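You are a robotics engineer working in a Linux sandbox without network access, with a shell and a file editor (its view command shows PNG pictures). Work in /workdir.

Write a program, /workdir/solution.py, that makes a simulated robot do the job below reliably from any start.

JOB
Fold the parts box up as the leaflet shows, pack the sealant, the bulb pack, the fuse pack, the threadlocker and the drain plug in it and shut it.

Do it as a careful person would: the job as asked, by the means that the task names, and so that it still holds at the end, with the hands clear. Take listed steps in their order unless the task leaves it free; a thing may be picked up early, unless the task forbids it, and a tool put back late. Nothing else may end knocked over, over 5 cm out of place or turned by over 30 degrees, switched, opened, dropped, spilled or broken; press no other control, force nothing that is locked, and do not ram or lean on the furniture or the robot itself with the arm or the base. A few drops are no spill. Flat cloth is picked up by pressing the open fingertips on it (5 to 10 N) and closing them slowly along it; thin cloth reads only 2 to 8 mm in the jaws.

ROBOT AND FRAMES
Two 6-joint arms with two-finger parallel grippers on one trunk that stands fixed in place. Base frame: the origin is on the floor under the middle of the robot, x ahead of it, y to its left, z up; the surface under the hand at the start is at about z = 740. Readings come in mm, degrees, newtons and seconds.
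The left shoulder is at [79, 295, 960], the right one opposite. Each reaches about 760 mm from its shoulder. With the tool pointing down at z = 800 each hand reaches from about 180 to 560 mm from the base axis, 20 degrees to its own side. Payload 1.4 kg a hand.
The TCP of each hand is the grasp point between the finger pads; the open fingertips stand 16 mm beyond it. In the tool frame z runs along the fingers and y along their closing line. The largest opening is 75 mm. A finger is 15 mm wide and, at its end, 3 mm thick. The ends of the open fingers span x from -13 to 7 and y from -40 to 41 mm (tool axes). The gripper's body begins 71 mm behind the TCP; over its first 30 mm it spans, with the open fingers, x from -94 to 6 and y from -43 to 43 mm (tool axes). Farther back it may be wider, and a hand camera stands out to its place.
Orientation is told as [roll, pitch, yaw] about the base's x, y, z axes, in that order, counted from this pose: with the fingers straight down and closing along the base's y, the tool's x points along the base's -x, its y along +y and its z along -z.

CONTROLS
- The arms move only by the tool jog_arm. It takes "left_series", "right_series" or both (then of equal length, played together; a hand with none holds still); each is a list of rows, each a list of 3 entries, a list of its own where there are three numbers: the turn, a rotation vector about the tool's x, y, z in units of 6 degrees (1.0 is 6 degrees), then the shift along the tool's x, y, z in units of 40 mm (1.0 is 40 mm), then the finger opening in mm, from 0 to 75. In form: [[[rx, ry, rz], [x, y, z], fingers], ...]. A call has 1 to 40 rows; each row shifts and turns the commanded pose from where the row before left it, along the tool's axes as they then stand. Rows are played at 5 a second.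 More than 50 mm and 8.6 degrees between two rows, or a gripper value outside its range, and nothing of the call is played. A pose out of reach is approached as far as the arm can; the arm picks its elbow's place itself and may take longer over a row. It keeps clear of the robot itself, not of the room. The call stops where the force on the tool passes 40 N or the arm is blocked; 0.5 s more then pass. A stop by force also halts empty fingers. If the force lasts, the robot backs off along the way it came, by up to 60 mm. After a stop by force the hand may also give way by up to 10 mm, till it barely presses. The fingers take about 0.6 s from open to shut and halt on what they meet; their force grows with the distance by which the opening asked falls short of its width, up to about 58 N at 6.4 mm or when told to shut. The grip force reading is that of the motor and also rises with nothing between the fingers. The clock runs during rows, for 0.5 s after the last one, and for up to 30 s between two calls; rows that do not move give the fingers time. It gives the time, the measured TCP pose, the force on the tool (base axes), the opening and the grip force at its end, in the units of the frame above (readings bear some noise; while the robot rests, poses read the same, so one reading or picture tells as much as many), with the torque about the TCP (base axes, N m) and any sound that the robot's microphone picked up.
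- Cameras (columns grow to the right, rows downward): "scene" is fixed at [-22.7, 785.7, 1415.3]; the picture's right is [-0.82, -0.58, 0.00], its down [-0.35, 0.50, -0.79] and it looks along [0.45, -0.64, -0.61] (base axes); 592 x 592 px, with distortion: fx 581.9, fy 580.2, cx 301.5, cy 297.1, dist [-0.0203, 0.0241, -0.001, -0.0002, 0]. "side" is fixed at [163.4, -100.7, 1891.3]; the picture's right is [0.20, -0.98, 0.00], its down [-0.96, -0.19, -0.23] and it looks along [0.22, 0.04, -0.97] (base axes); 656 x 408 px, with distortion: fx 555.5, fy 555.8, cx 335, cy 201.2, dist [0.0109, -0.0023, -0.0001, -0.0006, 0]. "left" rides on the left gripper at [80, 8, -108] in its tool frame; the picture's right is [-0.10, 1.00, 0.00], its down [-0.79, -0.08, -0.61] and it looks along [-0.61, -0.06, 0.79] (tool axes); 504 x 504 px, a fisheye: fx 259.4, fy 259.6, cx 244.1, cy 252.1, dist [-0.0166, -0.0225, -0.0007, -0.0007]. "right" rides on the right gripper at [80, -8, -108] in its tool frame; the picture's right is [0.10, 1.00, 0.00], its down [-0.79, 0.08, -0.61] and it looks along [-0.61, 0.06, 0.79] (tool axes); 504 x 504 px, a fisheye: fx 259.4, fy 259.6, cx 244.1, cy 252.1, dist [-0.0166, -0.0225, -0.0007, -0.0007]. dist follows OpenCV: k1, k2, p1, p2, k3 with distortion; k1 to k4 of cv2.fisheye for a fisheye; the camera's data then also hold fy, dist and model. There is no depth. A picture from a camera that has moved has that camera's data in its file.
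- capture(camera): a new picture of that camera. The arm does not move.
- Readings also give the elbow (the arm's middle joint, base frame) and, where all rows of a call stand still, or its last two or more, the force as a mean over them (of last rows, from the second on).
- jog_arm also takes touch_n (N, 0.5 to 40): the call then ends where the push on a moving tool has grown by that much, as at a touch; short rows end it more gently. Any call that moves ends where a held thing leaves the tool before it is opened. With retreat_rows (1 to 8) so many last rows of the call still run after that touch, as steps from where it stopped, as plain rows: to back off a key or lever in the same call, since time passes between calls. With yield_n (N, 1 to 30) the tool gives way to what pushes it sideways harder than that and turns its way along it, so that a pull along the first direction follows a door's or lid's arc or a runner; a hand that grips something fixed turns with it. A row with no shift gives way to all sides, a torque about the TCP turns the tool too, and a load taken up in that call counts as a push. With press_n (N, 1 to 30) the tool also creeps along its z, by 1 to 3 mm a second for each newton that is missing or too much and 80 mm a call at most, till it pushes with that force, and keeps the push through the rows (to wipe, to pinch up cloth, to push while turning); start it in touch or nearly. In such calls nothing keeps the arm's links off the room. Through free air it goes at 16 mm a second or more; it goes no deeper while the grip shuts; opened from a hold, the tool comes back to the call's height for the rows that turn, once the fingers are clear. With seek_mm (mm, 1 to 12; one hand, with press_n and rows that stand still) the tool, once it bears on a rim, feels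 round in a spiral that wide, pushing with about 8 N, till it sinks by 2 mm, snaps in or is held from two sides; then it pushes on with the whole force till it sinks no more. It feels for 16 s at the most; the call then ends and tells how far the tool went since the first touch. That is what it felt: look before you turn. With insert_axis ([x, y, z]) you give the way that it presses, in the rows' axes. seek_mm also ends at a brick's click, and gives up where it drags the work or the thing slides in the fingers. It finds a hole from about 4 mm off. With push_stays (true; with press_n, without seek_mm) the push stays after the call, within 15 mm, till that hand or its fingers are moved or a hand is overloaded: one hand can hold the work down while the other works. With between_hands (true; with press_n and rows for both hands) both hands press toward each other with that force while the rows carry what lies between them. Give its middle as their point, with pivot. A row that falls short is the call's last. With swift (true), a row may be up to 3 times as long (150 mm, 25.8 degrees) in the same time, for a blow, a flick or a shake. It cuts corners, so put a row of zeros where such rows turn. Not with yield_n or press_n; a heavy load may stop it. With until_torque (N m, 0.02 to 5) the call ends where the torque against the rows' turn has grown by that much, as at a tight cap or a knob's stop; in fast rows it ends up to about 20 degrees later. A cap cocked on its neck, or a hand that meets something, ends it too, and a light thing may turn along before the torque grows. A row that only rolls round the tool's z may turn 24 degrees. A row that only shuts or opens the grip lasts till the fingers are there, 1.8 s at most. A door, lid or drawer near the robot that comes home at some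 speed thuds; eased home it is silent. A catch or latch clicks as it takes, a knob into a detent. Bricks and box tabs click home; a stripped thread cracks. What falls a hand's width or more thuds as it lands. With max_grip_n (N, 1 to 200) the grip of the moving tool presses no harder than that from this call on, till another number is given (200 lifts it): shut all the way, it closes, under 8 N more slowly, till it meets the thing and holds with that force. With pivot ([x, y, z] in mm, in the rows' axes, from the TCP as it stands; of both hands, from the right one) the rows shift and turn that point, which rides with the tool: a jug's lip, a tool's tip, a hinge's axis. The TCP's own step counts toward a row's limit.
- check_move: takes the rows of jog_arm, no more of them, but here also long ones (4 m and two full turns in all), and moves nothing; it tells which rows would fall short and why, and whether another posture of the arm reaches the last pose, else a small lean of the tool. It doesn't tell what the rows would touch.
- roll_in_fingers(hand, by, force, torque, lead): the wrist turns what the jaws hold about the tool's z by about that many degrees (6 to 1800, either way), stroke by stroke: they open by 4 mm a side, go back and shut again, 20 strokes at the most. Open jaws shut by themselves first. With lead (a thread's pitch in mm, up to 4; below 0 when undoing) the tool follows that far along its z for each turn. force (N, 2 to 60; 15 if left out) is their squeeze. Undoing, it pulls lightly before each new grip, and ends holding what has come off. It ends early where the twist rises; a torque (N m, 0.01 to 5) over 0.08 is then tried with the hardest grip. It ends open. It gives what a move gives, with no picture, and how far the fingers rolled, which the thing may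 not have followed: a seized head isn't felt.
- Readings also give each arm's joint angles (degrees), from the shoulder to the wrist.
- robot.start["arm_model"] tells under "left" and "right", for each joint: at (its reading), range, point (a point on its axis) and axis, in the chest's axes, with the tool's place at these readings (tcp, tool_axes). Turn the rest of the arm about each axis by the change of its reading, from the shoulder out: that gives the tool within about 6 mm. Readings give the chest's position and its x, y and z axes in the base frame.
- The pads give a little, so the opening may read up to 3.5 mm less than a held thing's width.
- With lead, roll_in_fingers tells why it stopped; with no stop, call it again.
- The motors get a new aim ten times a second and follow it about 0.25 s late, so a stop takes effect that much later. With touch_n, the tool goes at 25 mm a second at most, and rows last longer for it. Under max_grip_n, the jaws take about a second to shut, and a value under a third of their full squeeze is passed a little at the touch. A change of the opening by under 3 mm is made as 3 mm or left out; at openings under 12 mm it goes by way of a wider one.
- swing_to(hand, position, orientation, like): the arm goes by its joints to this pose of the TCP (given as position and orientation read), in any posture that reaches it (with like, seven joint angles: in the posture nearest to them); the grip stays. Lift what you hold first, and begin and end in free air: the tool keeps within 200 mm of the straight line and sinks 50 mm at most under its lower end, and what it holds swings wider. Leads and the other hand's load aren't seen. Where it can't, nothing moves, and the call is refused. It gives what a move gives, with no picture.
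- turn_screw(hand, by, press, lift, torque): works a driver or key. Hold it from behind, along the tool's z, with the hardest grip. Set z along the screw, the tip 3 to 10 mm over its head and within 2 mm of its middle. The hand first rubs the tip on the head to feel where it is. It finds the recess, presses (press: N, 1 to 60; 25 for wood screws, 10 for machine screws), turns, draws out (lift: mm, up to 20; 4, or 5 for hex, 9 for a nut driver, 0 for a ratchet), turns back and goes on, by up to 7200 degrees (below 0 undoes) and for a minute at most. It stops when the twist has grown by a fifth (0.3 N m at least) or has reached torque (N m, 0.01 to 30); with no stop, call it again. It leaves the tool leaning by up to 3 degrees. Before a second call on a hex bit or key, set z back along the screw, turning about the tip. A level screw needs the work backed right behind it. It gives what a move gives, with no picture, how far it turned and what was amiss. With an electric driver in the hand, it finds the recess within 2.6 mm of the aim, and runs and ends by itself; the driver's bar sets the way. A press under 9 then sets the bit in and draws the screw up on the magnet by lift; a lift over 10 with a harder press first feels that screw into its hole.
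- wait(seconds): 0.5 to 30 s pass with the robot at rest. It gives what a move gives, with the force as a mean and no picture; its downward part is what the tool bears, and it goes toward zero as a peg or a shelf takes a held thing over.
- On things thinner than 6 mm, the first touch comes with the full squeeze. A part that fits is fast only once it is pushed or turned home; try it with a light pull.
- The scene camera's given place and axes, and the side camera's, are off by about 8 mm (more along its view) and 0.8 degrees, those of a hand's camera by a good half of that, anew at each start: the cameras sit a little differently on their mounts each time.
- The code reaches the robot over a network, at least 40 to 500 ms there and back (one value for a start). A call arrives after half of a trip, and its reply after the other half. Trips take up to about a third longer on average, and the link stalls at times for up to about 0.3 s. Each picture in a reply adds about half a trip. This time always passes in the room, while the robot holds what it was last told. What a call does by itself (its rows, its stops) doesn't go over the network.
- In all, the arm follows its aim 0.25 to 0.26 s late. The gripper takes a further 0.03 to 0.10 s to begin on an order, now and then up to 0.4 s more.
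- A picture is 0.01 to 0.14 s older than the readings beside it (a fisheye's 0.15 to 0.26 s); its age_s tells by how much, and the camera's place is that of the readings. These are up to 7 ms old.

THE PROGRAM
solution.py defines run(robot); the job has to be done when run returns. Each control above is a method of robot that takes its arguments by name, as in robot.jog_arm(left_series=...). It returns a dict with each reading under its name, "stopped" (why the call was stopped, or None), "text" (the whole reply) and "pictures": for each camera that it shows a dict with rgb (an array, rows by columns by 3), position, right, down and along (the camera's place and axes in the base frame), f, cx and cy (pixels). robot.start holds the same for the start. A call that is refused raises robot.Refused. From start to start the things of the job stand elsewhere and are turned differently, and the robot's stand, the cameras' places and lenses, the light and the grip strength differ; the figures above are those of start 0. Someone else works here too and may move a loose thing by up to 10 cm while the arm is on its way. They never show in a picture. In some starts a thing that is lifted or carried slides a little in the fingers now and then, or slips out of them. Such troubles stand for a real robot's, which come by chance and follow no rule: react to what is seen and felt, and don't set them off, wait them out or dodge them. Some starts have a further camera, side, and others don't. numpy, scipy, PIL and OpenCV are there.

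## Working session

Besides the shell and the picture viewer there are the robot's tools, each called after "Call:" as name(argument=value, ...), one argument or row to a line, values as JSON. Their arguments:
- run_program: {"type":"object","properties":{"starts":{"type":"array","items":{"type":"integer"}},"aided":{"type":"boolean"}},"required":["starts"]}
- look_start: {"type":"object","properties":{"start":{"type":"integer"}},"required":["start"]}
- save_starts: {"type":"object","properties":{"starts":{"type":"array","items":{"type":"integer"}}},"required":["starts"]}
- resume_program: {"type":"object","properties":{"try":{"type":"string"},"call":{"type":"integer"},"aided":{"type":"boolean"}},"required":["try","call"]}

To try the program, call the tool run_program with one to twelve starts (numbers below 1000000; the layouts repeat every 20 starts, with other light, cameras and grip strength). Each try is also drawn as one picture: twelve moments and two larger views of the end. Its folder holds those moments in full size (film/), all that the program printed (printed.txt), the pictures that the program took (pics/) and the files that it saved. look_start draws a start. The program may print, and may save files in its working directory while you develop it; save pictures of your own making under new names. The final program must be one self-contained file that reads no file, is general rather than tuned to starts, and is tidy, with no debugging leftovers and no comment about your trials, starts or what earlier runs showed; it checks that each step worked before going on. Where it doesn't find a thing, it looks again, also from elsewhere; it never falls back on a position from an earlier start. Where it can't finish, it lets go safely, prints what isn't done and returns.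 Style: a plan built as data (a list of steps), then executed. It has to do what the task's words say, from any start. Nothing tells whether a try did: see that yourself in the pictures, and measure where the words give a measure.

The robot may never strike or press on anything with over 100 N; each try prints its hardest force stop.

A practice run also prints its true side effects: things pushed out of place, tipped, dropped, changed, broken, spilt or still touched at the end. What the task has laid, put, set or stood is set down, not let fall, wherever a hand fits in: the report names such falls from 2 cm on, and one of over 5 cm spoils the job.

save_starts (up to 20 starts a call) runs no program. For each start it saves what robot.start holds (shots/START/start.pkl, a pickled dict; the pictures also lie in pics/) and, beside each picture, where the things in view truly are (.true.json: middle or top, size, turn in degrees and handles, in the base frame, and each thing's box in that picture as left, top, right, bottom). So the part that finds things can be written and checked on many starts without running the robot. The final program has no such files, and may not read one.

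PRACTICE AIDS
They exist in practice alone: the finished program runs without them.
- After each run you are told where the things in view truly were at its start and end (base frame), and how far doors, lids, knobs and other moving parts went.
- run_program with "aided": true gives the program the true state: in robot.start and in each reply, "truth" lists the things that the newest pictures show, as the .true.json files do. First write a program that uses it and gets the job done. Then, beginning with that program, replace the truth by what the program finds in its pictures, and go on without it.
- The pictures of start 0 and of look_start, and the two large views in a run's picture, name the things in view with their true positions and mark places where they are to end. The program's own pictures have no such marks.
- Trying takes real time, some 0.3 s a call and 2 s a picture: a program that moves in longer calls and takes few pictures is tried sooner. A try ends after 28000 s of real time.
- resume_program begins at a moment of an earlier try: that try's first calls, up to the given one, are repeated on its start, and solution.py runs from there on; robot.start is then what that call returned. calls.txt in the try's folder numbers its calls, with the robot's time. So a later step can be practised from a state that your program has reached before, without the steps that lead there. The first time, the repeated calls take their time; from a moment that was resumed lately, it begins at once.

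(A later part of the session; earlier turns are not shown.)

```bash
cd /workdir && cat src/p4_motion.py; echo; cat src/p5_bench.py
```

```text
# ---------------------------------------------------------------- moving the arms

# A waypoint: the true pose, the opening, the force to put on the work at the tool's point `at`,
# and a set-off of the joints on top of that.
Way = namedtuple("Way", "pose opening force at trim", defaults=(None, (0, 0, 0), fingertip(), 0))
ROW_LIMIT = (48, 8.3)
NO_BALLS = np.zeros((0, 4))
FRICTION = vec(0.27, 0.64, 0.64, 0.5, 0.5, 0.35)        # how far each joint trails its command


def read_pose(reply, name):
    roll, pitch, yaw = reply[name + "_orientation"]
    return frame(rz(yaw) @ ry(pitch) @ rx(roll) @ FINGERS_DOWN, reply[name + "_position"])


class Arm:
    """One arm. Its joints are soft, so each command is set off for friction and for the force wanted."""

    def __init__(self, name, reply):
        self.name, self.side = name, SIDE[name]
        self.told_camera = inverse(read_pose(reply, name)) @ camera_pose(reply["pictures"][name])
        self.usual = joints_for(self.side, frame(FINGERS_DOWN, (345, 295 * self.side, 935)))[0]
        self.set_errors(np.zeros(15))
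        self.heading = np.zeros(6)                      # which way each joint last went
        self.lean = np.zeros(6)                         # joint set-off that makes the force
        self.opening = 75.0
        self.load = NO_BALLS                            # balls round what it carries, in the tool frame
        self.note(reply)
        self.sent = read_pose(reply, name)
        self.aim = self.pose

    def set_errors(self, errors):
        """Takes the joints' offsets, the camera's on its mount and the tool's shift in the usual posture."""
        self.errors, self.offsets, self.camera = errors, errors[:6], self.told_camera @ small_move(errors[6:12])
        self.root = errors[12:] + (forward(self.side, self.usual) - forward(self.side, self.usual + self.offsets))[:3, 3]

    def note(self, reply):
        self.read = joints_for(self.side, read_pose(reply, self.name))[0]
        self.force = np.array(reply[self.name + "_contact_force"])
        self.width = reply[self.name + "_grip_width"]

    def pose_at(self, q):
        return shifted(forward(self.side, q), self.root)

    def balls_at(self, q, opening):
        return arm_balls(self.side, q, opening) + (*self.root, 0)

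    @property
    def pose(self):
        return self.pose_at(self.read + self.offsets)

    def balls(self):
        return self.balls_at(self.read + self.offsets, self.width)

    def room_at_chest(self, q):
        """How far the arm stays from where the robot, going by its own readings, would stop it."""
        balls = arm_balls(self.side, q - self.offsets, 0)[FINGER_BALL_COUNT:]
        return min(gap_to_block(balls[:9], *CHEST_PLATE) - 30, gap_to_block(balls[9:], *CHEST_PLATE) - 18)

    def reach(self, pose):
        """The true joint angles for a pose, and how far they stay from their ends."""
        return joints_for(self.side, shifted(pose, -self.root))

    def miss(self, way):
        return norm(apply(self.pose, way.at) - apply(way.pose, way.at))

    def joints(self, pose):
        q, margin = self.reach(pose)
        if margin < 0.5:
            raise Trouble(f"the {self.name} arm does not reach {np.round(pose[:3, 3])}")
        return q

    def commands(self, ways, step, rotation):
        """The poses and openings to command along the waypoints; the arm's aim moves on to the last one."""
        aim, lean, opening, heading, last = self.aim, self.lean, self.opening, self.heading, self.sent
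        previous, commands = self.reach(aim)[0] + lean, []
        for way in ways:
            torque = jacobian(self.side, self.joints(way.pose), way.at).T @ np.asarray(way.force, float)
            new_lean = np.degrees(torque / JOINT_STIFFNESS) + way.trim
            new_opening = opening if way.opening is None else min(75, way.opening)
            if new_opening > opening and opening == self.opening < self.width - 4:
                opening = max(new_opening, self.width)  # out of a grip the fingers open at once
            count = max(steps_between(aim, way.pose, step, rotation), math.ceil(abs(new_lean - lean).max() / 2.5))
            for k, pose in enumerate(between(aim, way.pose, count, way.at), 1):
                q = self.joints(pose) + lean + (new_lean - lean) * k / count
                heading = np.clip(heading + (q - previous) / 0.15, -1, 1)
                previous = q
                command = np.clip(q - self.offsets + heading * FRICTION, *(JOINT_RANGE + (1, -1)).T)
                command[2] = max(command[2], ELBOW_BEND + 12)
                target = forward(self.side, command)
                fingers = float(opening + (new_opening - opening) * k / count)
                commands += [(part, fingers) for part in between(last, target, steps_between(last, target, *ROW_LIMIT))]
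                last = target
            aim, lean, opening = way.pose, new_lean, new_opening
        self.aim, self.lean, self.opening, self.heading = aim, lean, opening, heading
        return commands or [(last, float(opening))]

    def way_back(self, pose, fingers):
        return [(part, float(fingers)) for part in between(self.sent, pose, steps_between(self.sent, pose, 20, 4))]

    def row(self, pose, fingers):
        move, self.sent = inverse(self.sent) @ pose, pose
        return [(turn_of(move[:3, :3]) / 6).tolist(), (move[:3, 3] / 40).tolist(), fingers]


class Hands:
    """Both arms and the link to the robot."""

    def __init__(self, robot):
        self.robot = robot
        self.arms = {name: Arm(name, robot.start) for name in SIDE}
        self.heard = ""

    def other(self, arm):
        return self.arms["left" if arm.name == "right" else "right"]

    def note(self, reply):
        for arm in self.arms.values():
            arm.note(reply)
        self.heard += str(reply.get("heard") or "")

    def play(self, queues, **options):
        """Plays up to 40 commands an arm. Gives why it was cut short, if it was."""
        series = {arm.name + "_series": [arm.row(*command) for command in queue] for arm, queue in queues.items()}
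        try:
            reply = self.robot.jog_arm(**series, **options)
            short = next((str(reply[key]) for key in reply if "out of reach" in key), None)
        except self.robot.Refused as refusal:
            reply, short = self.robot.wait(seconds=0.5), str(refusal)
        self.note(reply)
        if reply["stopped"]:                            # the robot now aims both arms at where they are
            pressing = {arm: arm.sent for arm in self.arms.values() if arm not in queues and arm.lean.any()}
            for arm in self.arms.values():
                arm.sent = read_pose(reply, arm.name)
            for arm, wanted in pressing.items():
                self.play({arm: arm.way_back(wanted, arm.opening)})
        elif short:
            for arm in queues:
                self.aim_anew(arm, reply)
        return reply["stopped"] or short

    def aim_anew(self, arm, reply):
        """Has the robot aim an arm at where it is, so that the next rows start from a known pose."""
        arm.sent = read_pose(reply, arm.name)
        with suppress(self.robot.Refused):
            self.robot.swing_to(hand=arm.name, position=reply[arm.name + "_position"],
                                orientation=reply[arm.name + "_orientation"])

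    def move(self, paths, step=8.0, rotation=5.0, still=0, **options):
        """Takes each arm along its waypoints, `step` mm a row, then stands for `still` rows."""
        queues = {arm: arm.commands(ways, step, rotation) for arm, ways in paths.items()}
        while any(queues.values()):
            count = max(map(len, queues.values())) + still
            queues, still = {arm: queue + queue[-1:] * (count - len(queue)) for arm, queue in queues.items()}, 0
            why = self.play({arm: queue[:40] for arm, queue in queues.items()}, **options)
            row = re.search(r"row (\d+)", why or "")
            if not why:
                queues = {arm: queue[40:] for arm, queue in queues.items()}
            elif "left the tool" in why and row and not any(len(arm.load) for arm in queues):
                done = int(row[1])
                queues = {arm: arm.way_back(*queue[done - 1]) + queue[done:] for arm, queue in queues.items()}
            else:
                for arm in queues:
                    arm.aim, arm.lean, arm.heading = arm.pose, np.zeros(6), np.zeros(6)
                raise Trouble(f"a move was cut short: {why}")

    def track(self, arm, ways, within=2.5, times=3, trim=0, **options):
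        """Goes from waypoint to waypoint and works off what the arm falls short of each; gives the set-off reached."""
        for way in ways:
            for _ in range(times):
                self.move({arm: [way._replace(trim=trim)]}, **options)
                trim = trim + 0.8 * (arm.joints(way.pose) - arm.read - arm.offsets)
                if arm.miss(way) < within:
                    break
        return trim

# ---------------------------------------------------------------- the work place

Block = namedtuple("Block", "low high pose")

# Places to look from, for the left hand: the fingertips' x, y and height, then yaw, pitch and roll.
PARKED = (330, 330, 200, 0, 0, 0)
LOOKOUT = (290, 330, 215, 0, 22, 0)
TOUR = [(300, 400, 190, 20, 30, 0), (280, 120, 220, 0, 22, 0), (410, 160, 170, 80, -20, -20), (400, 0, 130, 75, 20, -45),
        (410, 40, 130, -25, 15, 35), (370, 80, 120, -45, 30, -45), (360, 190, 120, -60, 30, 25),
        (380, 60, 180, -80, -10, 40), (410, 80, 120, -90, 20, -15)]
SECOND_TOUR = [(340, 480, 200, 45, 25, 0), (420, 400, 190, 10, 25, 0), (400, 260, 220, 0, 15, 0), (360, 130, 220, -30, 15, 0)]
OVER_BOX = [(0, 20, 160, -70, 15, 0), (10, 110, 200, -25, 5, 0), (-20, 220, 170, -50, 20, 0), (-20, 300, 170, -60, 25, 0)]
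UNSEEN = [Block(vec(520, -350, 740), vec(900, 350, 860), None), Block(vec(560, -350, 740), vec(900, 350, 1030), None)]


def looking(arm, x, y, height, yaw, pitch, roll):
    return hand_pose((x, y * arm.side, TABLE + height), yaw * arm.side, pitch, roll * arm.side)


def stand_blocks(pose):
    return [Block(vec(-4, -STAND_HALF, 0), vec(160, STAND_HALF, 12), pose),
            Block(vec(0, -STAND_HALF, 0), vec(120, STAND_HALF, STAND_LENGTH), pose @ frame(ry(STAND_LEAN), (8, 0, 0)))]


def thing_block(name, pose):
    kind = KINDS[name]
    half = vec(kind.length / 2 + abs(kind.grip), kind.width / 2, 0)
    return Block(-half, half + kind.height * Z, pose)


def carried(balls, pose):
    return np.c_[apply(pose, balls[:, :3]), balls[:, 3]]


class Bench:
    """The hands together with what is known of the things round them."""

    def __init__(self, robot):
        self.hands = Hands(robot)
        self.arms = self.hands.arms
        self.box = None
        self.fixtures = UNSEEN                          # blocks to keep off
        self.table_edge = 0.0
        self.things = {}                                # the pose of each, with its origin under the place to grip
        self.random = np.random.default_rng(1)

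    # ---- moving

    def gap_to_things(self, balls, but=None):
        return min((gap_to_block(balls, *thing_block(name, pose)) for name, pose in self.things.items() if name != but),
                   default=999)

    def gap_to_fixtures(self, balls):
        return min(gap_to_block(balls, *block) for block in self.fixtures)

    def room(self, arm, q, opening):
        """How much more room than needed the arm has: to the other arm, the chest, the table and the rest."""
        balls = np.vstack([carried(arm.load, arm.pose_at(q)), arm.balls_at(q, opening)])
        hand = balls[:len(arm.load) + HAND_BALL_COUNT + 4]
        lowest = (hand[:, 2] - hand[:, 3]).min() - TABLE
        return vec(gap_to_balls(balls, self.hands.other(arm).balls()) - 28, arm.room_at_chest(q) - 6,
                   lowest - 25, self.gap_to_fixtures(balls) - 22, self.gap_to_things(hand) - 14 if lowest < 50 else 99,
                   self.box.gap(hand) - 22 if self.box and lowest < 290 else 99)

    def route(self, arm, goal, opening):
        """Joint angles that lead to the goal without touching anything."""
        start = arm.reach(arm.aim)[0]
        need = np.minimum(0, np.minimum(self.room(arm, start, opening), self.room(arm, goal, opening)) - 3)

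        def line(a, b):
            return np.linspace(a, b, int(abs(a - b).max() / 3.5) + 2)[1:]

        def moved(q, shift):
            return joints_for(arm.side, shifted(forward(arm.side, q), shift))

        def clear(q, shift=np.zeros(3)):
            q, margin = moved(q, shift)
            return margin > 0.5 and (self.room(arm, q, opening) >= need).all()

        def free(*corners):
            return all(clear(q) for a, b in zip(corners, corners[1:]) for q in self.random.permutation(line(a, b)))

        def drawn_off(q, reach):
            drawn, margin = moved(q, self.random.normal(vec(0, 0.3 * arm.side, 0.7) * reach, 0.4 * reach))
            return drawn if margin > 1 and free(q, drawn) else q

        straight = [start, *line(start, goal)]
        lifts = [next((lift for lift in range(0, 90, 8) if clear(q, lift * Z)), 0) for q in straight]
        hopping = [moved(q, max(lifts[max(0, k - 1):k + 2]) * Z)[0] for k, q in enumerate(straight)] + [goal]
        if free(start, *hopping):
            return hopping
        for attempt in range(120):
            first, last = (drawn_off(q, 50 + 2 * attempt) for q in (start, goal))
            if free(first, last):
                return np.vstack([line(start, first), line(first, last), line(last, goal)])
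        raise Trouble(f"the {arm.name} arm has no free way to {np.round(arm.pose_at(goal)[:3, 3])}")

    def travel(self, arm, way, still=0, step=45):
        """A quick move through free air."""
        opening = arm.opening if way.opening is None else way.opening
        route = [arm.reach(arm.aim)[0], *self.route(arm, arm.joints(way.pose), max(opening, arm.opening, arm.width))]
        ways = [Way(arm.pose_at(q), way.opening) for last, q in zip(route, route[1:]) if norm(q - last) > 0.01]
        self.hands.move({arm: ways or [way]}, step=step, rotation=8, still=still)

    def move(self, arm, *ways, **options):
        self.hands.move({arm: ways}, **options)

    def go_to(self, arm, *place):
        pose = looking(arm, *place)
        if norm(pose - arm.aim) > 1:
            self.travel(arm, Way(pose, 14), still=2)

    def back_off(self, arm):
        """Takes off any force, lets go, and draws the fingers out along their length."""
        here = arm.pose
        if arm.lean.any():
            self.move(arm, Way(arm.aim))
        self.move(arm, Way(arm.aim, min(75, arm.width + 12) if arm.opening < arm.width else None), still=2, max_grip_n=200)
        arm.load = NO_BALLS
        if self.room(arm, arm.reach(here)[0], arm.width).min() < 0:
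            outs = [shifted(here, far * unit(lift * Z - here[:3, 2])) for far in (70, 50, 30, 15) for lift in (0, 1, 9)]
            self.move(arm, *[Way(out) for out in outs if self.leeway(arm, out, arm.opening) > -6][:1], step=12)

    def leeway(self, arm, pose, opening):
        """How far a pose stays within the arm's reach and off chest, fixtures and table (below 0: not enough)."""
        q, margin = arm.reach(pose)
        if margin < 0:
            return 2 * margin - 8
        balls = arm.balls_at(q, opening)
        lowest = (balls[:, 2] - balls[:, 3])[FINGER_BALL_COUNT:].min() - TABLE
        return min(2 * margin - 8, arm.room_at_chest(q) - 2, self.gap_to_fixtures(balls) - 8, lowest - 10)

    # ---- looking

    def shoot(self, arm):
        picture = self.hands.robot.capture(camera=arm.name)["pictures"][arm.name]
        arm.read = joints_for(arm.side, camera_pose(picture) @ inverse(arm.told_camera))[0]
        return Shot(arm, picture, {each: (each.read, each.width) for each in self.arms.values()})

    def tour(self, places):
        """Each hand in turn takes a picture from each of the places."""
        shots, arms = [], sorted(self.arms.values(), key=lambda arm: -abs(arm.pose[1, 3]))
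        for arm in arms:
            self.go_to(arm, *LOOKOUT)
        for arm in arms:
            for place in [*places, LOOKOUT]:
                self.go_to(arm, *place)
                shots.append(self.shoot(arm))
        return shots

    def survey(self):
        """Finds the flat blank, learns from it where the hands truly are, and finds all the rest."""
        shots = []
        for places in (TOUR, SECOND_TOUR):
            shots += self.tour(places)
            box = search_box(Box(frame(None, (0, 0, TABLE))), high_views(shots), range(0, 360, 4))
            box.pose = box.pose @ np.diag([np.sign(box.pose[0, 0]), 1, 1, 1])
            if len(calibrate(list(self.arms.values()), shots, box)) >= 0.6 * len(shots):
                break
        else:
            raise Trouble("the flat parts box is not to be seen")
        views = list(map(view_of, shots))
        stand = find_stand(views)
        self.box, self.table_edge = box, find_table_edge(views)
        self.fixtures = UNSEEN if stand is None else stand_blocks(stand)
        for name in KINDS:
            if not self.spot(name, high_views(shots), FAR_TABLE):
                shots += self.tour(SECOND_TOUR)
                if not self.spot(name, high_views(shots), FAR_TABLE):
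                    raise Trouble(f"the {name} is not to be seen")

    def spot(self, name, views, grid):
        """Looks for a thing in the views and notes its pose. Tells whether it was found."""
        taken = [(pose[:3, 3], KINDS[other].width / 2 + 18) for other, pose in self.things.items() if other != name]
        quality, pose = search_thing(KINDS[name], views, grid, taken)
        if name in self.things:                         # most likely it still lies as it did
            known = self.things[name]
            staying = fit_thing(KINDS[name], views, apply(known, -KINDS[name].grip * X), heading(known))
            quality, pose = staying if staying[0] > max(0.35, 0.75 * quality) else (quality, pose)
        if quality > 0.35:
            self.things[name] = pose @ frame(None, KINDS[name].grip * X)
        return quality > 0.35

    def sees_box(self, view, states):
        """Corrects the box's place and creases by a view; it is in one of the states, or else as it was."""
        fit = max((fit_creases(self.box, view, state) for state in states or [{}]), key=lambda fit: edge_score(fit.box, view))
        if fit.found < 20 or fit.share < 0.6 or max(fit.doubt.values(), default=0) > 8:
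            return False
        yaw = heading(fit.box.pose @ inverse(self.box.pose))
        self.box.pose = frame(rz(yaw) @ self.box.pose[:3, :3], (*fit.box.pose[:2, 3], TABLE))
        self.box.angles = fit.box.angles
        return True

    def look_down_on_box(self, arm, choice=0):
        """Brings the hand to the first, or a later, of the places over the box that are clear."""
        x, y = np.clip(self.box.pose[:2, 3] * (1, arm.side), (330, -40), (410, 150))
        top = placed(self.box.frames(), RIM_PANEL, RIM_POINT)[:, 2].max() - TABLE
        poses = [looking(arm, x + ahead, y + aside, max(height, top + 40), *lean) for ahead, aside, height, *lean in OVER_BOX]
        poses.sort(key=lambda pose: -min(0, arm.reach(pose)[1] - 2, *self.room(arm, arm.reach(pose)[0], 14)))
        self.travel(arm, Way(poses[choice], 14), still=2)

    def measure(self, arm, states=()):
        """Looks at the box from where the hand is, and from elsewhere if that is not clear."""
        if self.sees_box(view_of(self.shoot(arm)), states):
            return
        views, known = [], self.box.pose
        for choice in (0, 1):
            self.look_down_on_box(arm, choice)
            views.append(view_of(self.shoot(arm)))
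            if self.sees_box(views[-1], states):
                return
        self.box.pose = search_box(self.box, views, range(-40, 41, 3)).pose
        if not any(self.sees_box(view, states) for view in views):
            self.box.pose = known
            raise Trouble("the box does not look as it should")

    def approach(self, arm, way_of):
        """Travels to a waypoint that goes by the box's place, and checks that place from there."""
        before = self.box.pose[:3, 3]
        self.travel(arm, way_of(), still=2)
        self.measure(arm)
        if norm(self.box.pose[:3, 3] - before) > 25:
            raise Trouble("the box has been moved")
        if norm(way_of().pose - arm.aim) > 4:
            self.travel(arm, way_of())
```

```bash
cd /workdir/dev && cat dry2.py && cat notable.py && (time timeout 570 python dry2.py 0 6 2>&1 | tail -30)
```

```text
from dj import *
from gr1 import layout
STANDS={17:(516,-9,-2),9:(558,9,13),1:(573,-84,0),3:(585,-123,5),14:(588,126,-1),0:(600,120,14),16:(600,33,-16),5:(636,150,10),4:(657,0,0),18:(699,0,0),2:(708,0,0),10:(717,0,0)}
EDGE={18:288,2:240,5:240,10:240}
NOM={'wall top':20,'far side':(20,93),'near side':(20,93),'far wing':(20,98),'near wing':(20,98),'flap':(18,67)}
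def dry(st,stop=None):
    I=layout(st);r=Fake(st);tap=Tap(r);tap.clock=0;tap.n=0;job=Job(tap);b=job.bench
    def survey():
        t=I['parts box'];P=frame(rz(t['yaw']),[*t['centre'][:2],740])
        if abs(t['yaw'])>90: P=P@np.diag([-1.,1,1,1])
        for a in b.arms.values(): b.go_to(a,*LOOKOUT)
        b.box=Box(P);x,y,w=STANDS.get(st,(720,0,0));b.fixtures=stand_blocks(frame(rz(w),(x,y,740)));b.table_edge=EDGE.get(st,189)
        b.things.update({n:frame(rz(I[n]['yaw']),[*I[n]['centre'][:2],740])@frame(None,KINDS[n].grip*X) for n in KINDS if n in I});checked(b)
    b.survey=survey;b.measure=lambda *a:None;Packer.look_for=lambda *a:None;Packer.check_grip=lambda *a:None;Packer.check_packed=lambda *a:None
    oc=Packer.carry;od=Packer.draw_nearer
    def carry(s,name,c,goal): print('  carry',name[:4],c.arm.name[0],c.pitch,c.roll,r1(s.things[name][:2,3]),'->',r1(goal[:2,3]));return oc(s,name,c,goal)
    def draw(s,name): a=r1(s.things[name][:2,3]);od(s,name);print('  draw',name[:4],a,r1(s.things[name][:2,3]))
    Packer.carry=carry;Packer.draw_nearer=draw;t=time.time()
    for i,step in enumerate(PLAN[:stop]):
        try:
            if isinstance(step,Chore):
                if step.how and step.how[0] not in b.things: continue
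                getattr(job,step.action)(*step.how)
                if i==1: print('==',st,'station',r1(b.box.pose[:2,3]))
                continue
            if step.action is Folder.lift_lid or 1: job.fold(step)
        except Trouble as e: print('  TROUBLE',i,step.title,e,[(f.name,f.lineno) for f in traceback.extract_tb(e.__traceback__)][2:5]);job.recover()
        if isinstance(step,Chore): continue
        A=b.box.angles;n=step.how.get('name')
        if step.action is Folder.break_crease: A[n]=20
        elif step.action is Folder.fold_over:
            A[n]={'flap':67}.get(n,95)
            if 'side' in n: A[n[:-4]+'front ear']=A[n[:-4]+'back ear']=-40
        elif step.action is Folder.fold_ear: A[f"{step.how['side']} {step.how['end']} ear"]=87
        else: A.update({'raise_front':{'front wall':49,'inner wall':24},'break_wall_top':{'front wall':54,'inner wall':31},'roll_front':LOCKED,'lift_lid':{'back wall':15},'raise_back':{'back wall':41,'lid':10},'shut_lid':{'back wall':88,'lid':92,'flap':90}}.get(step.action.__name__,{}))
    job.finish();Packer.carry=oc;Packer.draw_nearer=od;print('  robot',round(r.t),'cpu',round(time.time()-t))
if __name__=='__main__':
    for st in sys.argv[1:]: dry(int(st))
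"""nt.py RUNPREFIX : the notable lines of notes"""
import sys,glob,re
for d in sorted(glob.glob('/workdir/runs/'+sys.argv[1]+'*')):
    print('==',d.split('/')[-1]);head=None;vals=[];n=0
    for l in open(d+'/notes.txt'):
        l=l.rstrip()
        if l.startswith('['): head=l;continue
        e=re.search(r' e ?\[(-?\d+), (-?\d+)\]',l);big=e and max(abs(int(e[1])),abs(int(e[2])))>6
        if re.search('NO |FAILED|!|MISSED|Trace|Error|SOUND',l) or big or 'STOP' in l and 'roll_front' not in l:
            n+=1
            if n>(int(sys.argv[2]) if sys.argv[2:] else 14): continue
            if head: print(head[:60]);head=None
            print(l[:170])
        elif ' ok ' in l: vals+=re.findall(r'[A-Za-z]+-?\d+\(-?\d+\)',l)
    print('  ',' '.join(v for v in vals if not re.search(r'E-',v))[:700])
  carry bulb r 18 0 [533, -184] -> [530, -385]
  tight left slide_to_station 1283 {'plate': (12, '')}
  tight left slide_to_station 1283 {'plate': (12, '')}
  tight left slide_to_station 1293 {'plate': (12, '')}
== 6 station [374, -38]
  tight right break_wall_top 1480 {'box': (5, '')}
  tight right break_wall_top 1481 {'box': (5, '')}
  tight right roll_front 1505 {'box': (1, '')}
  tight right roll_front 1505 {'box': (-1, '')}
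  tight right roll_front 1505 {'box': (-4, '')}
  tight right roll_front 1505 {'box': (-1, '')}
  tight right roll_front 1505 {'box': (3, '')}
  tight right roll_front 1505 {'box': (2, '')}
  tight right roll_front 1506 {'box': (-2, '')}
  tight right hook_tabs 1518 {'box': (3, '')}
  tight right hook_tabs 1519 {'box': (-3, '')}
  tight right hook_tabs 1521 {'box': (6, '')}
  tight right hook_tabs 1522 {'box': (-5, '')}
  tight right hook_tabs 1523 {'box': (2, '')}
  carry seal r 18 0 [365, -385] -> [361, 15]
  carry bulb r 18 0 [530, -385] -> [380, -59]
  carry fuse r 24 0 [615, -315] -> [325, -58]
  tight right carry 1765 {'plate': (4, '')}
  tight right carry 1766 {'plate': (4, '')}
  tight right carry 1772 {'plate': (4, '')}
  tight right carry 1773 {'plate': (4, '')}
  carry thre l 18 0 [374, 477] -> [429, -33]
  carry drai l 18 0 [454, 446] -> [328, -19]
  tight left shut_lid 1593 {'box': (-11, '')}
  robot 908 cpu 23
real	0m56.062s
user	0m56.097s
sys	0m0.124s
```

```bash
cd /workdir && python -c "import solution" && cat src/p6_fold.py
```

```text
# ---------------------------------------------------------------- folding

HEEL = vec(7, 0, 16)                                    # what touches first when the hand leans to its camera's side
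SPOTS = {"front": [("inner wall", -165), ("front wall", -110), ("floor", -20)], "back": [("flap", 308), ("lid", 240)]}


class Folder:
    """The hand movements that fold the box. Poses are told in the box's frame."""

    def __init__(self, bench):
        self.bench, self.box, self.hands = bench, bench.box, bench.hands
        names = ("left", "right") if self.box.mirrored else ("right", "left")
        self.front, self.back = (bench.arms[name] for name in names)
        self.arms = {"front": self.front, "back": self.back}
        self.stations = self.choose_stations()
        self.station = self.stations["far"]

    def way(self, pose, opening=None, force=(0, 0, 0), at=fingertip()):
        flip = vec(1, -1, 1) if self.box.mirrored else 1
        return Way(self.box.tool_pose(pose), opening, self.box.pose[:3, :3] @ np.asarray(force, float), at * flip)

    def raise_hand(self, arm, height=70):
        """Takes off any force, then lifts the fingertips straight up to that height."""
        rise = TABLE + height - apply(arm.aim, fingertip())[2]
        self.bench.move(arm, Way(arm.aim), Way(shifted(arm.aim, Z * max(0, rise))), step=20)

    # ---- bringing the blank to where both hands can work at it

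    def choose_stations(self):
        """Where the box is to lie for work on its far and its near side. They differ only where the stand is close."""
        def station(x):
            return (MIRROR if self.box.mirrored else np.eye(4)) @ frame(None, (x, -38, TABLE))

        outline, usual = np.c_[RIM_POINT, np.zeros(len(RIM_POINT))], np.clip(self.bench.table_edge + 102, 374, 390)
        far = next((x for x in np.arange(usual, 330, -2) if self.bench.gap_to_fixtures(carried(outline, station(x))) > 17), 330)
        return {"far": station(far), "near": station(min(usual, far + 28))}

    def astray(self):
        """How far the floor's rim or the lid's lies off its place at the station; sideways it counts half."""
        ends = [(0, -80, 0), (0, 200, 0)]
        return (abs(apply(self.box.pose, ends) - apply(self.station, ends)) * (1, 0.5, 0)).max()

    def at_station(self):
        return self.astray() < (8 if norm(self.stations["far"] - self.stations["near"]) else 15)

    def pressing(self, arm, spot, z, force=0, opening=24):
        x, y, pitch, turned = spot
        yaw = (90 - turned) * (1 if arm is self.front else -1)
        return self.way(hand_pose((x, y, z), yaw, pitch, at=HEEL), opening, (0, 0, -force), HEEL)

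    def spot_to_slide(self, role):
        """Where a hand can press on flat card and reach all the way to the station."""
        arm, frames = self.arms[role], panel_frames(self.box.angles)

        def ease(spot):
            low, high = (self.pressing(arm, spot, z).pose for z in (2, 70))
            poses = [move @ pose for move in (np.eye(4), self.station @ inverse(self.box.pose)) for pose in (low, high)]
            body = arm.balls_at(arm.reach(shifted(low, 12 * Z))[0], 60)[:HAND_BALL_COUNT]
            return min(8, self.box.gap(body) - 3, *(self.bench.leeway(arm, pose, 60) for pose in poses))

        return max(((x, y, pitch, turned) for name, y in SPOTS[role] if apply(frames[name], (0, y, 0))[2] < 4
                    for x in (0, -45, 45) for pitch in (15, 30, 45) for turned in (0, 25, 50, 75, -25)), key=ease)

    def slide_to_station(self, press=13):
        """Both hands press on the card and slide it over the table. The soft arms catch up as the press eases."""
        spots = {arm: self.spot_to_slide(role) for role, arm in self.arms.items()}
        for arm, spot in spots.items():
            self.bench.travel(arm, self.pressing(arm, spot, 70, opening=60))
        for heights, step in (([(10, 0)], 20), ([(2, 0), (2, press)], 4)):
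            self.hands.move({arm: [self.pressing(arm, spot, *height, None) for height in heights]
                             for arm, spot in spots.items()}, step=step)
        shift, yaw = (self.station - self.box.pose)[:3, 3], heading(self.station @ inverse(self.box.pose))
        shares, paths = np.linspace(0, 1, int(max(norm(shift) / 7, abs(yaw) / 1.5)) + 2), {}
        for arm in spots:
            poses = [shifted(about(self.box.pose[:3, 3], Z, yaw * share) @ arm.aim, shift * share) for share in shares]
            force = press * (0.35 * unit((poses[1] - poses[0])[:3, 3]) - Z)
            easing = [Way(poses[-1], None, force * share, HEEL) for share in np.linspace(0.9, 0.2, 8)]
            paths[arm] = [Way(pose, None, force, HEEL) for pose in poses] + easing
        before = [apply(arm.pose, HEEL) * (1, 1, 0) for arm in spots]
        self.hands.move(paths, step=20, still=1)
        after = [apply(arm.pose, HEEL) * (1, 1, 0) for arm in spots]
        yaw = math.degrees(math.asin(np.cross(unit(before[1] - before[0]), unit(after[1] - after[0]))[2]))
        self.box.pose = shifted(about(before[0], Z, yaw) @ self.box.pose, after[0] - before[0])
        for arm in spots:
            arm.aim = shifted(arm.pose, 3 * Z)
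        self.hands.move({arm: [Way(arm.aim), Way(shifted(arm.aim, 68 * Z))] for arm in spots}, step=20)
        self.bench.measure(self.front)

    # ---- holding the box for the other hand

    def press_card(self, arm, x, y, pitch=40):
        """Presses the card on the table with the fingertips."""
        def at_height(z, force=0):
            return self.pressing(arm, (x, y, pitch, 0), z, force)

        self.bench.approach(arm, lambda: at_height(75))
        self.bench.move(arm, at_height(12), step=20)
        self.bench.move(arm, at_height(2), at_height(2, 22), step=4)

    def gripping_front(self, z, opening, force=0):
        return self.way(hand_pose((30, -78, z), 0, 10), opening, (0, 0, -force))

    def grip_front(self, arm):
        """Grips the front wall, so that the box can neither slide nor tip."""
        self.bench.approach(arm, lambda: self.gripping_front(90, 32))
        self.bench.move(arm, self.gripping_front(28, 32), step=12)
        self.bench.move(arm, self.gripping_front(28, 0), still=4, max_grip_n=35)
        self.bench.move(arm, self.gripping_front(28, 0, 10))

    def ungrip_front(self, arm):
        self.bench.move(arm, self.gripping_front(28, 0), self.gripping_front(28, 32), max_grip_n=200)
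        self.bench.move(arm, self.gripping_front(90, 32), step=15)

    def on_front(self, y, z, force=0):
        at = fingertip(1, 14)
        return self.way(hand_pose((40, y, z), 0, 0, 55, at), 14, (0, 0, -force), at)

    def press_front(self, arm):
        """Presses on the front wall's top, with the hand leaning out of the lid's way."""
        self.bench.approach(arm, lambda: self.on_front(-95, 95))
        self.bench.move(arm, self.on_front(-78, 63), step=12)
        self.bench.move(arm, self.on_front(-77.5, 55), self.on_front(-77.5, 55, 18), step=4)

    def free_front(self, arm):
        self.bench.move(arm, self.on_front(-77, 56), self.on_front(-85, 62), self.on_front(-135, 66), step=10)

    # ---- single panels

    def break_crease(self, arm, name, along, yaw, pitch=0, angle=45, press=27, inward=0.14):
        """Lifts a flat panel: one fingertip presses behind the crease, the other takes its edge, and the hand rolls."""
        panel = PANELS[name]
        out, axis = panel.outward, fold_axis(name)
        behind = 16 if name == "inner wall" else 9      # the wall top is too narrow to press on
        span = panel.length + behind
        inner = -np.sign(rz(yaw)[:, 1] @ out)
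        point = panel.hinge + abs(axis) * along - behind * out + Z * (CARD / 2 - 1)

        def rolled(by, opening, height=0, force=0, command=None):
            at = fingertip(inner, opening) + vec(6 * (pitch > 0), 0, 0)
            pose = about(point, axis, by - 3.5) @ hand_pose(point, yaw, pitch, at=at)
            return self.way(shifted(pose, Z * height), opening if command is None else command, -force * (Z + inward * out), at)

        wide, tight = min(75, span + 7), span - 3
        self.bench.approach(arm, lambda: rolled(6, wide, 35))
        self.bench.move(arm, rolled(6, wide, 9), step=20)
        self.bench.move(arm, rolled(4, wide), rolled(0, wide, force=press), step=4)
        self.bench.move(arm, rolled(0, tight, force=press, command=0), still=4, max_grip_n=17)
        self.bench.move(arm, *(rolled(by, tight, force=press, command=0) for by in np.arange(3, angle + 1, 3)), step=12)
        self.bench.move(arm, rolled(angle, tight, force=press, command=wide), rolled(angle, wide), rolled(angle - 10, wide, 50),
                        step=15, still=2, max_grip_n=200)

    def fold_over(self, arm, name, along, yaw, pitch, peak, press, dwell, roll=0, opening=56, look_from=16):
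        """Takes a raised panel by its edge, folds it over as far as `peak` and keeps it pressed there."""
        panel, start = PANELS[name], min(88, self.box.angles[name])
        out, axis, length, radius = panel.outward, fold_axis(name), panel.length, 35
        hinge = panel.hinge + abs(axis) * along
        at = fingertip(np.sign(rz(yaw)[:, 1] @ out), opening) + 6 * X

        def tip(u, z, push=0, toward=90):
            c, s = cos_sin(toward)
            return self.way(hand_pose(hinge + u * out + z * Z, yaw, pitch, roll, at), opening, push * (c * Z - s * out), at)

        def behind(angle, push=0, gap=1.4):
            (c, s), lever = cos_sin(angle), np.interp(angle, (120, 150), (radius, max(radius, length - 14)))
            return tip(lever * c + gap * s, lever * s - gap * c, push, min(160, 1.25 * angle - 22.5))

        def felt():
            spot = apply(inverse(self.box.pose) @ arm.pose, tip(0, 0).at) - hinge
            return math.degrees(math.atan2(spot[2], spot @ out)) % 360

        def resistance(angle):
            return 5 * min(1, (angle - start + 5) / 55)

        def at_edge(angle):
            c, s = cos_sin(angle)
            below = np.interp(angle, (start, 90), (depth, length - radius))
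            return tip(length * c - 9 * max(0, 1 - angle / 70), length * s - below, 0.8 * resistance(angle))

        edge = length * vec(*cos_sin(start))
        depth = min(edge[1] - 4, length - radius)
        self.bench.approach(arm, lambda: tip(edge[0] + 10, edge[1] + 35))
        self.bench.move(arm, tip(edge[0] + 10, edge[1] - depth), step=15)
        self.bench.move(arm, *map(at_edge, np.arange(start, 90, 8)), behind(90, resistance(90)))
        ways = [behind(angle, resistance(angle)) for angle in (104, 120, 136) if angle <= peak]
        trim = self.hands.track(arm, ways, within=4, step=5)
        if peak > 136:
            self.bench.move(arm, *(behind(136 + (peak - 136) * share, 5 + (press - 5) * share)._replace(trim=trim * (1 - share))
                                   for share in (0.3, 0.6, 1)), step=4, still=2)
            for more in (4, 8):
                if felt() < peak - 1:
                    self.bench.move(arm, behind(peak, press + more), still=2)
        self.hands.robot.wait(seconds=dwell)
        self.bench.move(arm, *(behind(angle, gap=4) for angle in np.arange(peak - 10, 85, -12)),
                        tip(16, radius), tip(16, length + 25), tip(look_from, length + 30), step=14, still=2)

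    def fold_ear(self, arm, side, end, peak, dwell, pitch=0):
        """Grips an ear of a standing side and turns it in about its crease, as far as `peak`."""
        s, e = {"far": 1, "near": -1}[side], {"back": 1, "front": -1}[end]
        wall = side + " side"
        hinge = vec(101.5 * s, 78.2 * e, 35)
        grip = hand_pose(hinge + Y * e * (39 + 5 * s), -90 * s * e, pitch)
        rest = self.box.angles[f"{side} {end} ear"]

        def turned(angle, opening, height=0, lean=88, first=-90):
            """Up to the angle `first` the fingers only push the ear, and the hand does not turn with it."""
            pose = about(hinge, Z, s * e * angle) @ grip
            pose = about(apply(pose, fingertip()), Z, s * e * max(0, first - angle)) @ pose
            return self.way(shifted(about(PANELS[wall].hinge, fold_axis(wall), lean - 90) @ pose, Z * height), opening)

        def ease(first):
            return min(8, *(self.bench.leeway(arm, turned(angle, 0, first=first).pose, 50) for angle in (rest, first)))

        first = max(np.arange(rest, rest + 70, 3), key=ease)
        wide, lean = min(75, 30 + first - rest), self.box.angles[wall]
        self.bench.approach(arm, lambda: turned(rest, wide, 55, lean, first))
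        self.bench.move(arm, turned(rest, wide, 0, lean, first), step=15)
        self.bench.move(arm, *(turned(rest + (first - rest) * share, wide * (1 - share) + 13 * share, first=first)
                               for share in (0.25, 0.5, 0.75, 1)))
        self.bench.move(arm, turned(first, 0), still=4, max_grip_n=25)
        self.bench.move(arm, *(turned(angle, 0) for angle in np.linspace(first, peak, 20)[1:]),
                        step=10, rotation=8, still=5 * dwell)
        self.bench.move(arm, *(turned(angle, 0) for angle in np.linspace(peak, 86, 9)[1:]), turned(86, 0, lean=95),
                        step=10, rotation=8.2)
        self.bench.move(arm, turned(86, 26, lean=95), still=1, max_grip_n=200)
        self.bench.move(arm, turned(86, 26, 55, 95), step=20, still=2)

    # ---- the double front wall

    @staticmethod
    def on_inner_wall(wall, curl, along):
        """A point on the inner wall's outer face, `along` from its crease."""
        return apply(panel_frames(FLAT | {"front wall": wall, "inner wall": curl})["inner wall"], (0, -141.3 - along, 0))

    def raise_front(self, arm, x=-5, pitch=30):
        """Scoops under the inner wall's edge, grips it, curls it over and raises the front wall with it."""
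        def scoop(point, force=(0, 0, 0)):
            at = fingertip(-1, 32) + 6 * X
            return self.way(about(point, X, 45) @ hand_pose(point + x * X, 0, pitch, 0, at), 32, force, at)

        def held(wall, curl, opening=0, drawn=0, force=(0, 0, 0)):
            point = self.on_inner_wall(wall, curl, 22 + drawn) + x * X
            pose = hand_pose(point, 0, pitch, 0, fingertip(-1, CARD) + 6 * X)
            return self.way(about(point, X, 90 - wall - curl) @ pose, opening, force)

        self.bench.approach(arm, lambda: scoop(vec(0, -206, 40)))
        edge = self.on_inner_wall(self.box.angles["front wall"], self.box.angles["inner wall"], 50.9)
        self.bench.move(arm, scoop(vec(0, -206, 14)), step=15)
        self.bench.move(arm, scoop(vec(0, -206, 6)), scoop(vec(0, edge[1] + 12, 6)),
                        scoop(self.on_inner_wall(8, 37, 22), (0, 2, 2)), held(8, 37, 13), step=5)
        self.bench.move(arm, held(8, 37), still=4, max_grip_n=40)
        path = [held(8 + 82 * share, 37 + 3 * share, force=(0, 2 + 2 * share, -2.5)) for share in np.linspace(0, 1, 16)[1:]]
        self.bench.move(arm, *path, step=10, rotation=7.5, still=1)
        self.hands.track(arm, path[-1:], within=4, still=10)
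        self.bench.move(arm, held(70, 34), held(52, 26), step=10, rotation=7.5)
        self.bench.move(arm, held(52, 26, 22), held(52, 26, 22, 55), step=15, max_grip_n=200, still=2)

    def break_wall_top(self, arm, x=-5, pitch=30):
        """Grips the inner wall and the narrow wall top together and bends them about the front wall's upper crease."""
        def held(wall, facing, opening=0, drawn=0):
            crease = apply(panel_frames(FLAT | {"front wall": wall})["front wall"], PANELS["wall top"].hinge + x * X)
            pose = hand_pose(crease + (drawn - 1) * Z, 0, pitch, 0, HEEL)
            return self.way(about(crease, X, 90 - facing) @ pose, opening, at=HEEL)

        rest = np.cumsum([self.box.angles["front wall"], self.box.angles["inner wall"]])
        self.bench.approach(arm, lambda: held(*rest, 24, 80))
        self.bench.move(arm, held(*rest, 24, 15), step=15)
        self.hands.track(arm, [held(*rest, 24)], within=1.5, times=2)
        self.bench.move(arm, held(*rest), still=4, max_grip_n=200)
        self.bench.move(arm, *(held(*angles) for angles in np.linspace(rest, (90, 135), 9)[1:]), rotation=7.5, still=3)
        self.bench.move(arm, held(70, 100), held(52, 75), step=10, rotation=7.5)
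        self.bench.move(arm, held(52, 75, 24), held(52, 75, 24, 80), step=15, still=2)

    def roll_front(self, arm, along=32):
        """One fingertip turns the inner wall down over the ears; then both fingers squeeze it home."""
        def prongs(point, roll, opening, force=(0, 0)):
            at = fingertip(1, opening)
            return self.way(hand_pose(point, 0, 0, roll, at), opening, (0, *force), at)

        def pushing(facing):
            wall = np.interp(facing, (first, max(160, first + 50)), (rest, 91))
            roll, inward, down = (np.interp(facing, (140, 160, 180, 215, 245), values) for values in (
                (45, 42, 28, 5, 0), (3, 5, 5, 4, 2), (1, 2, 3, 4, 3)))
            point = self.on_inner_wall(wall, facing - wall, along + np.interp(facing, (200, 245), (0, 6)))
            outside = -83.5 - 48 * cos_sin(wall)[0] - 20 * (facing < 135)
            return prongs(point, roll, min(75, (point[1] - outside) / cos_sin(roll)[0]), (inward, -down))

        rest = self.box.angles["front wall"]
        first = rest + self.box.angles["inner wall"]
        touch = self.on_inner_wall(rest, first - rest, along)
        self.bench.approach(arm, lambda: prongs(touch + vec(0, -45, 25), 45, 50))
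        self.bench.move(arm, prongs(touch + vec(0, -14, 2), 45, 50), step=15)
        self.hands.track(arm, map(pushing, np.arange(245, first + 5, -17)[::-1]), step=6, times=2, within=4)
        self.bench.move(arm, prongs((0, -55, 20), 0, 36, (-1, -3)), prongs((0, -52, 12), -3, 38, (0, -3)),
                        prongs((0, -51, 5), -5, 40, (0, -5)), step=4, still=1)
        self.hook_tabs(arm)

    def hook_tabs(self, arm):
        """Squeezes the inner wall upright at its foot, then rolls the hand, which shears the tabs down into their slots."""
        def squeezing(roll, opening, down, height=7, command=0):
            at = fingertip(-1, opening)
            pose = about(vec(0, -83, 53), X, min(0, roll + 5)) @ hand_pose((0, -83, height), 0, 0, max(roll, -5), at)
            return self.way(pose, command, (0, 0, -down), at)

        self.bench.move(arm, squeezing(-5, 26, 3), still=4, max_grip_n=25)
        self.bench.move(arm, squeezing(-5, 16, 2), still=4, max_grip_n=200)
        self.bench.move(arm, squeezing(-3, 10, 4, 9), still=1, max_grip_n=12)
        for roll in (-10, -15, -20):
            self.bench.move(arm, squeezing(roll, 10 - 0.6 * (roll + 5), 7, 9), rotation=3, still=1)
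        self.bench.move(arm, squeezing(-20, 25, 0, 11, 34), squeezing(0, 15, 0, 14, 50), max_grip_n=200)
        self.bench.move(arm, squeezing(0, 15, 0, 118, 50), step=20, still=2)

    def press_tabs(self, arm, press=24):
        """Presses on the wall's top, in the middle and then over each tab, until both have clicked home."""
        def on_top(x, z, force=0):
            return self.way(hand_pose((x, -78, z), 90), 20, (0, 0, -force))

        self.bench.approach(arm, lambda: on_top(0, 85))
        for x in (0, 55, -55):
            self.bench.move(arm, on_top(x, 85), on_top(x, 60), step=10)
            self.bench.move(arm, on_top(x, 55), on_top(x, 55, press), step=4, still=2)
            self.bench.move(arm, on_top(x, 55), on_top(x, 110), step=12, still=2)
            if self.hands.heard.count("click") >= 2:
                break

    # ---- the lid

    @staticmethod
    def on_lid(name, along, depth, wall, lid, flap=0, x=0):
        """A point of the lid or the flap at these angles: `along` from its crease and `depth` from its outer face."""
        angles = FLAT | {"back wall": wall, "lid": lid, "flap": flap}
        return apply(panel_frames(angles)[name], (x, PANELS[name].hinge[1] + along, depth))

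    def lift_lid(self, arm, wall=55, pitch=35):
        """Grips the flap and lifts the lid and the back wall with it."""
        rest = self.box.angles["flap"]

        def held(angle, flap, opening=0, drawn=0):
            point = self.on_lid("flap", 24 + drawn, CARD / 2, angle, 0, flap)
            return self.way(about(point, X, angle + flap - 90) @ hand_pose(point, 0, pitch), opening)

        self.bench.approach(arm, lambda: held(0, rest, 30, 50))
        self.bench.move(arm, held(0, rest, 30), step=12)
        self.bench.move(arm, held(0, rest), still=4, max_grip_n=25)
        self.bench.move(arm, *(held(angle, min(rest, 138 - angle)) for angle in np.linspace(0, wall, 12)[1:]), step=14, still=10)
        self.bench.move(arm, *(held(angle, min(rest, 138 - angle)) for angle in np.linspace(wall, 18, 5)[1:]), step=20)
        self.bench.move(arm, held(18, rest, 36), held(18, rest, 36, 55), step=15, max_grip_n=200, still=2)

    def pushing_lid(self, wall, lid, along=132, gap=0, force=0, pitch=10, x=0):
        point = self.on_lid("lid", along, -gap, wall, lid, x=x)
        roll = np.interp(wall + lid, (90, 170), (-52, -40))
        c, s = cos_sin(wall + lid)
        return self.way(about(point, X, roll) @ hand_pose(point, 0, pitch), 14, force * vec(0, -s, c))

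    def raise_back(self, arm):
        """Reaches under the lifted lid, pushes the back wall upright, bends the lid a little and eases off again."""
        self.bench.travel(arm, self.pushing_lid(14, 0, 205))
        self.bench.move(arm, self.pushing_lid(5, 0, 185), self.pushing_lid(5, 0), step=12)
        self.bench.move(arm, *(self.pushing_lid(wall, 0, 132, 4, 1.5) for wall in np.linspace(10, 90, 12)), step=14)
        self.bench.move(arm, *(self.pushing_lid(91, lid, 132, 3, 1.5) for lid in np.linspace(0, 25, 5)[1:]), step=14, still=10)
        self.bench.move(arm, self.pushing_lid(90, 10, 132, 5), *(self.pushing_lid(wall, 10, 132, 15) for wall in (80, 65, 50, 38)),
                        step=15, still=2)

    def on_top_of_lid(self, lid, reach, roll, opening, force=0, gap=0, wall=88):
        """One fingertip on the lid, `reach` from its front edge."""
        at = fingertip(1, opening)
        point = self.on_lid("lid", PANELS["lid"].length - reach, -gap, wall, lid, x=-15)
        return self.way(hand_pose(point, 0, 18, roll, at), opening, (0, 0, -force), at)

    def on_corner(self, lid, flap, reach, force=(0, 0), low=27, wall=88):
        """One fingertip on the lid, `reach` from its front edge, and the other on the flap."""
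        upper = self.on_lid("lid", PANELS["lid"].length - reach, 0, wall, lid)
        line = upper - self.on_lid("flap", low, 0, wall, lid, flap)
        way = self.on_top_of_lid(lid, reach, math.degrees(math.atan2(line[2], line[1])), norm(line), wall=wall)
        return way._replace(force=self.box.pose[:3, :3] @ (0, *force))

    def shut_lid(self, arm):
        """Pushes the lid over, bends the flap in with the other finger and tucks it behind the front wall."""
        start, bent = self.box.angles["back wall"], min(40, self.box.angles["lid"])
        self.bench.approach(arm, lambda: self.pushing_lid(start - 3, bent, 132, 22))
        self.bench.move(arm, *(self.pushing_lid(wall, bent, 122, 4, 1, 14, -10) for wall in np.linspace(start, 90, 6)), step=14)
        self.bench.move(arm, *(self.pushing_lid(90, lid, 122, 3, 1, 18, -15) for lid in np.linspace(bent, 44, 6)[1:]), step=14)
        trim = self.hands.track(arm, [self.on_top_of_lid(50, 34, -44, 60), self.on_top_of_lid(50, 38, -22, 60),
                                      self.on_corner(50, 68, 40, low=30)], within=3, step=6)
        tuck = [self.on_corner(*place, (5, -1)) for place in ((56, 106, 46), (64, 106, 54), (71, 106, 64), (78, 103, 70))]
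        trim = self.hands.track(arm, [self.on_corner(52, 88, 42, (3, -1), 29), *tuck], within=3, trim=trim, step=5)
        self.hands.track(arm, [self.on_top_of_lid(lid, 70, -18, 75, 2) for lid in (79, 86)], within=3, trim=trim, step=5, rotation=4)
        self.bench.move(arm, self.on_top_of_lid(86, 70, -18, 75, gap=25), self.on_seam(120), step=10, still=2)

    def on_seam(self, z, force=0):
        """One fingertip over the front wall's top and the other over the lid."""
        at = fingertip(-1, 22) + 6 * X
        return self.way(hand_pose((-15, -76.5, z), 0, 25, 0, at), 22, (0, 0, -force), at)

    def press_lid(self, arm):
        """Presses the lid down flush with the front wall, then leaves it to itself for a while."""
        self.bench.approach(arm, lambda: self.on_seam(120))
        self.bench.move(arm, self.on_seam(80), step=12)
        for force in (10, 18, 26):
            self.bench.move(arm, self.on_seam(56, 3), self.on_seam(56, force), step=4, still=2)
            if apply(arm.pose, HEEL)[2] < TABLE + 59:
                break
        self.bench.move(arm, self.on_seam(56), self.on_seam(130), step=10)
        self.hands.robot.wait(seconds=8)
```

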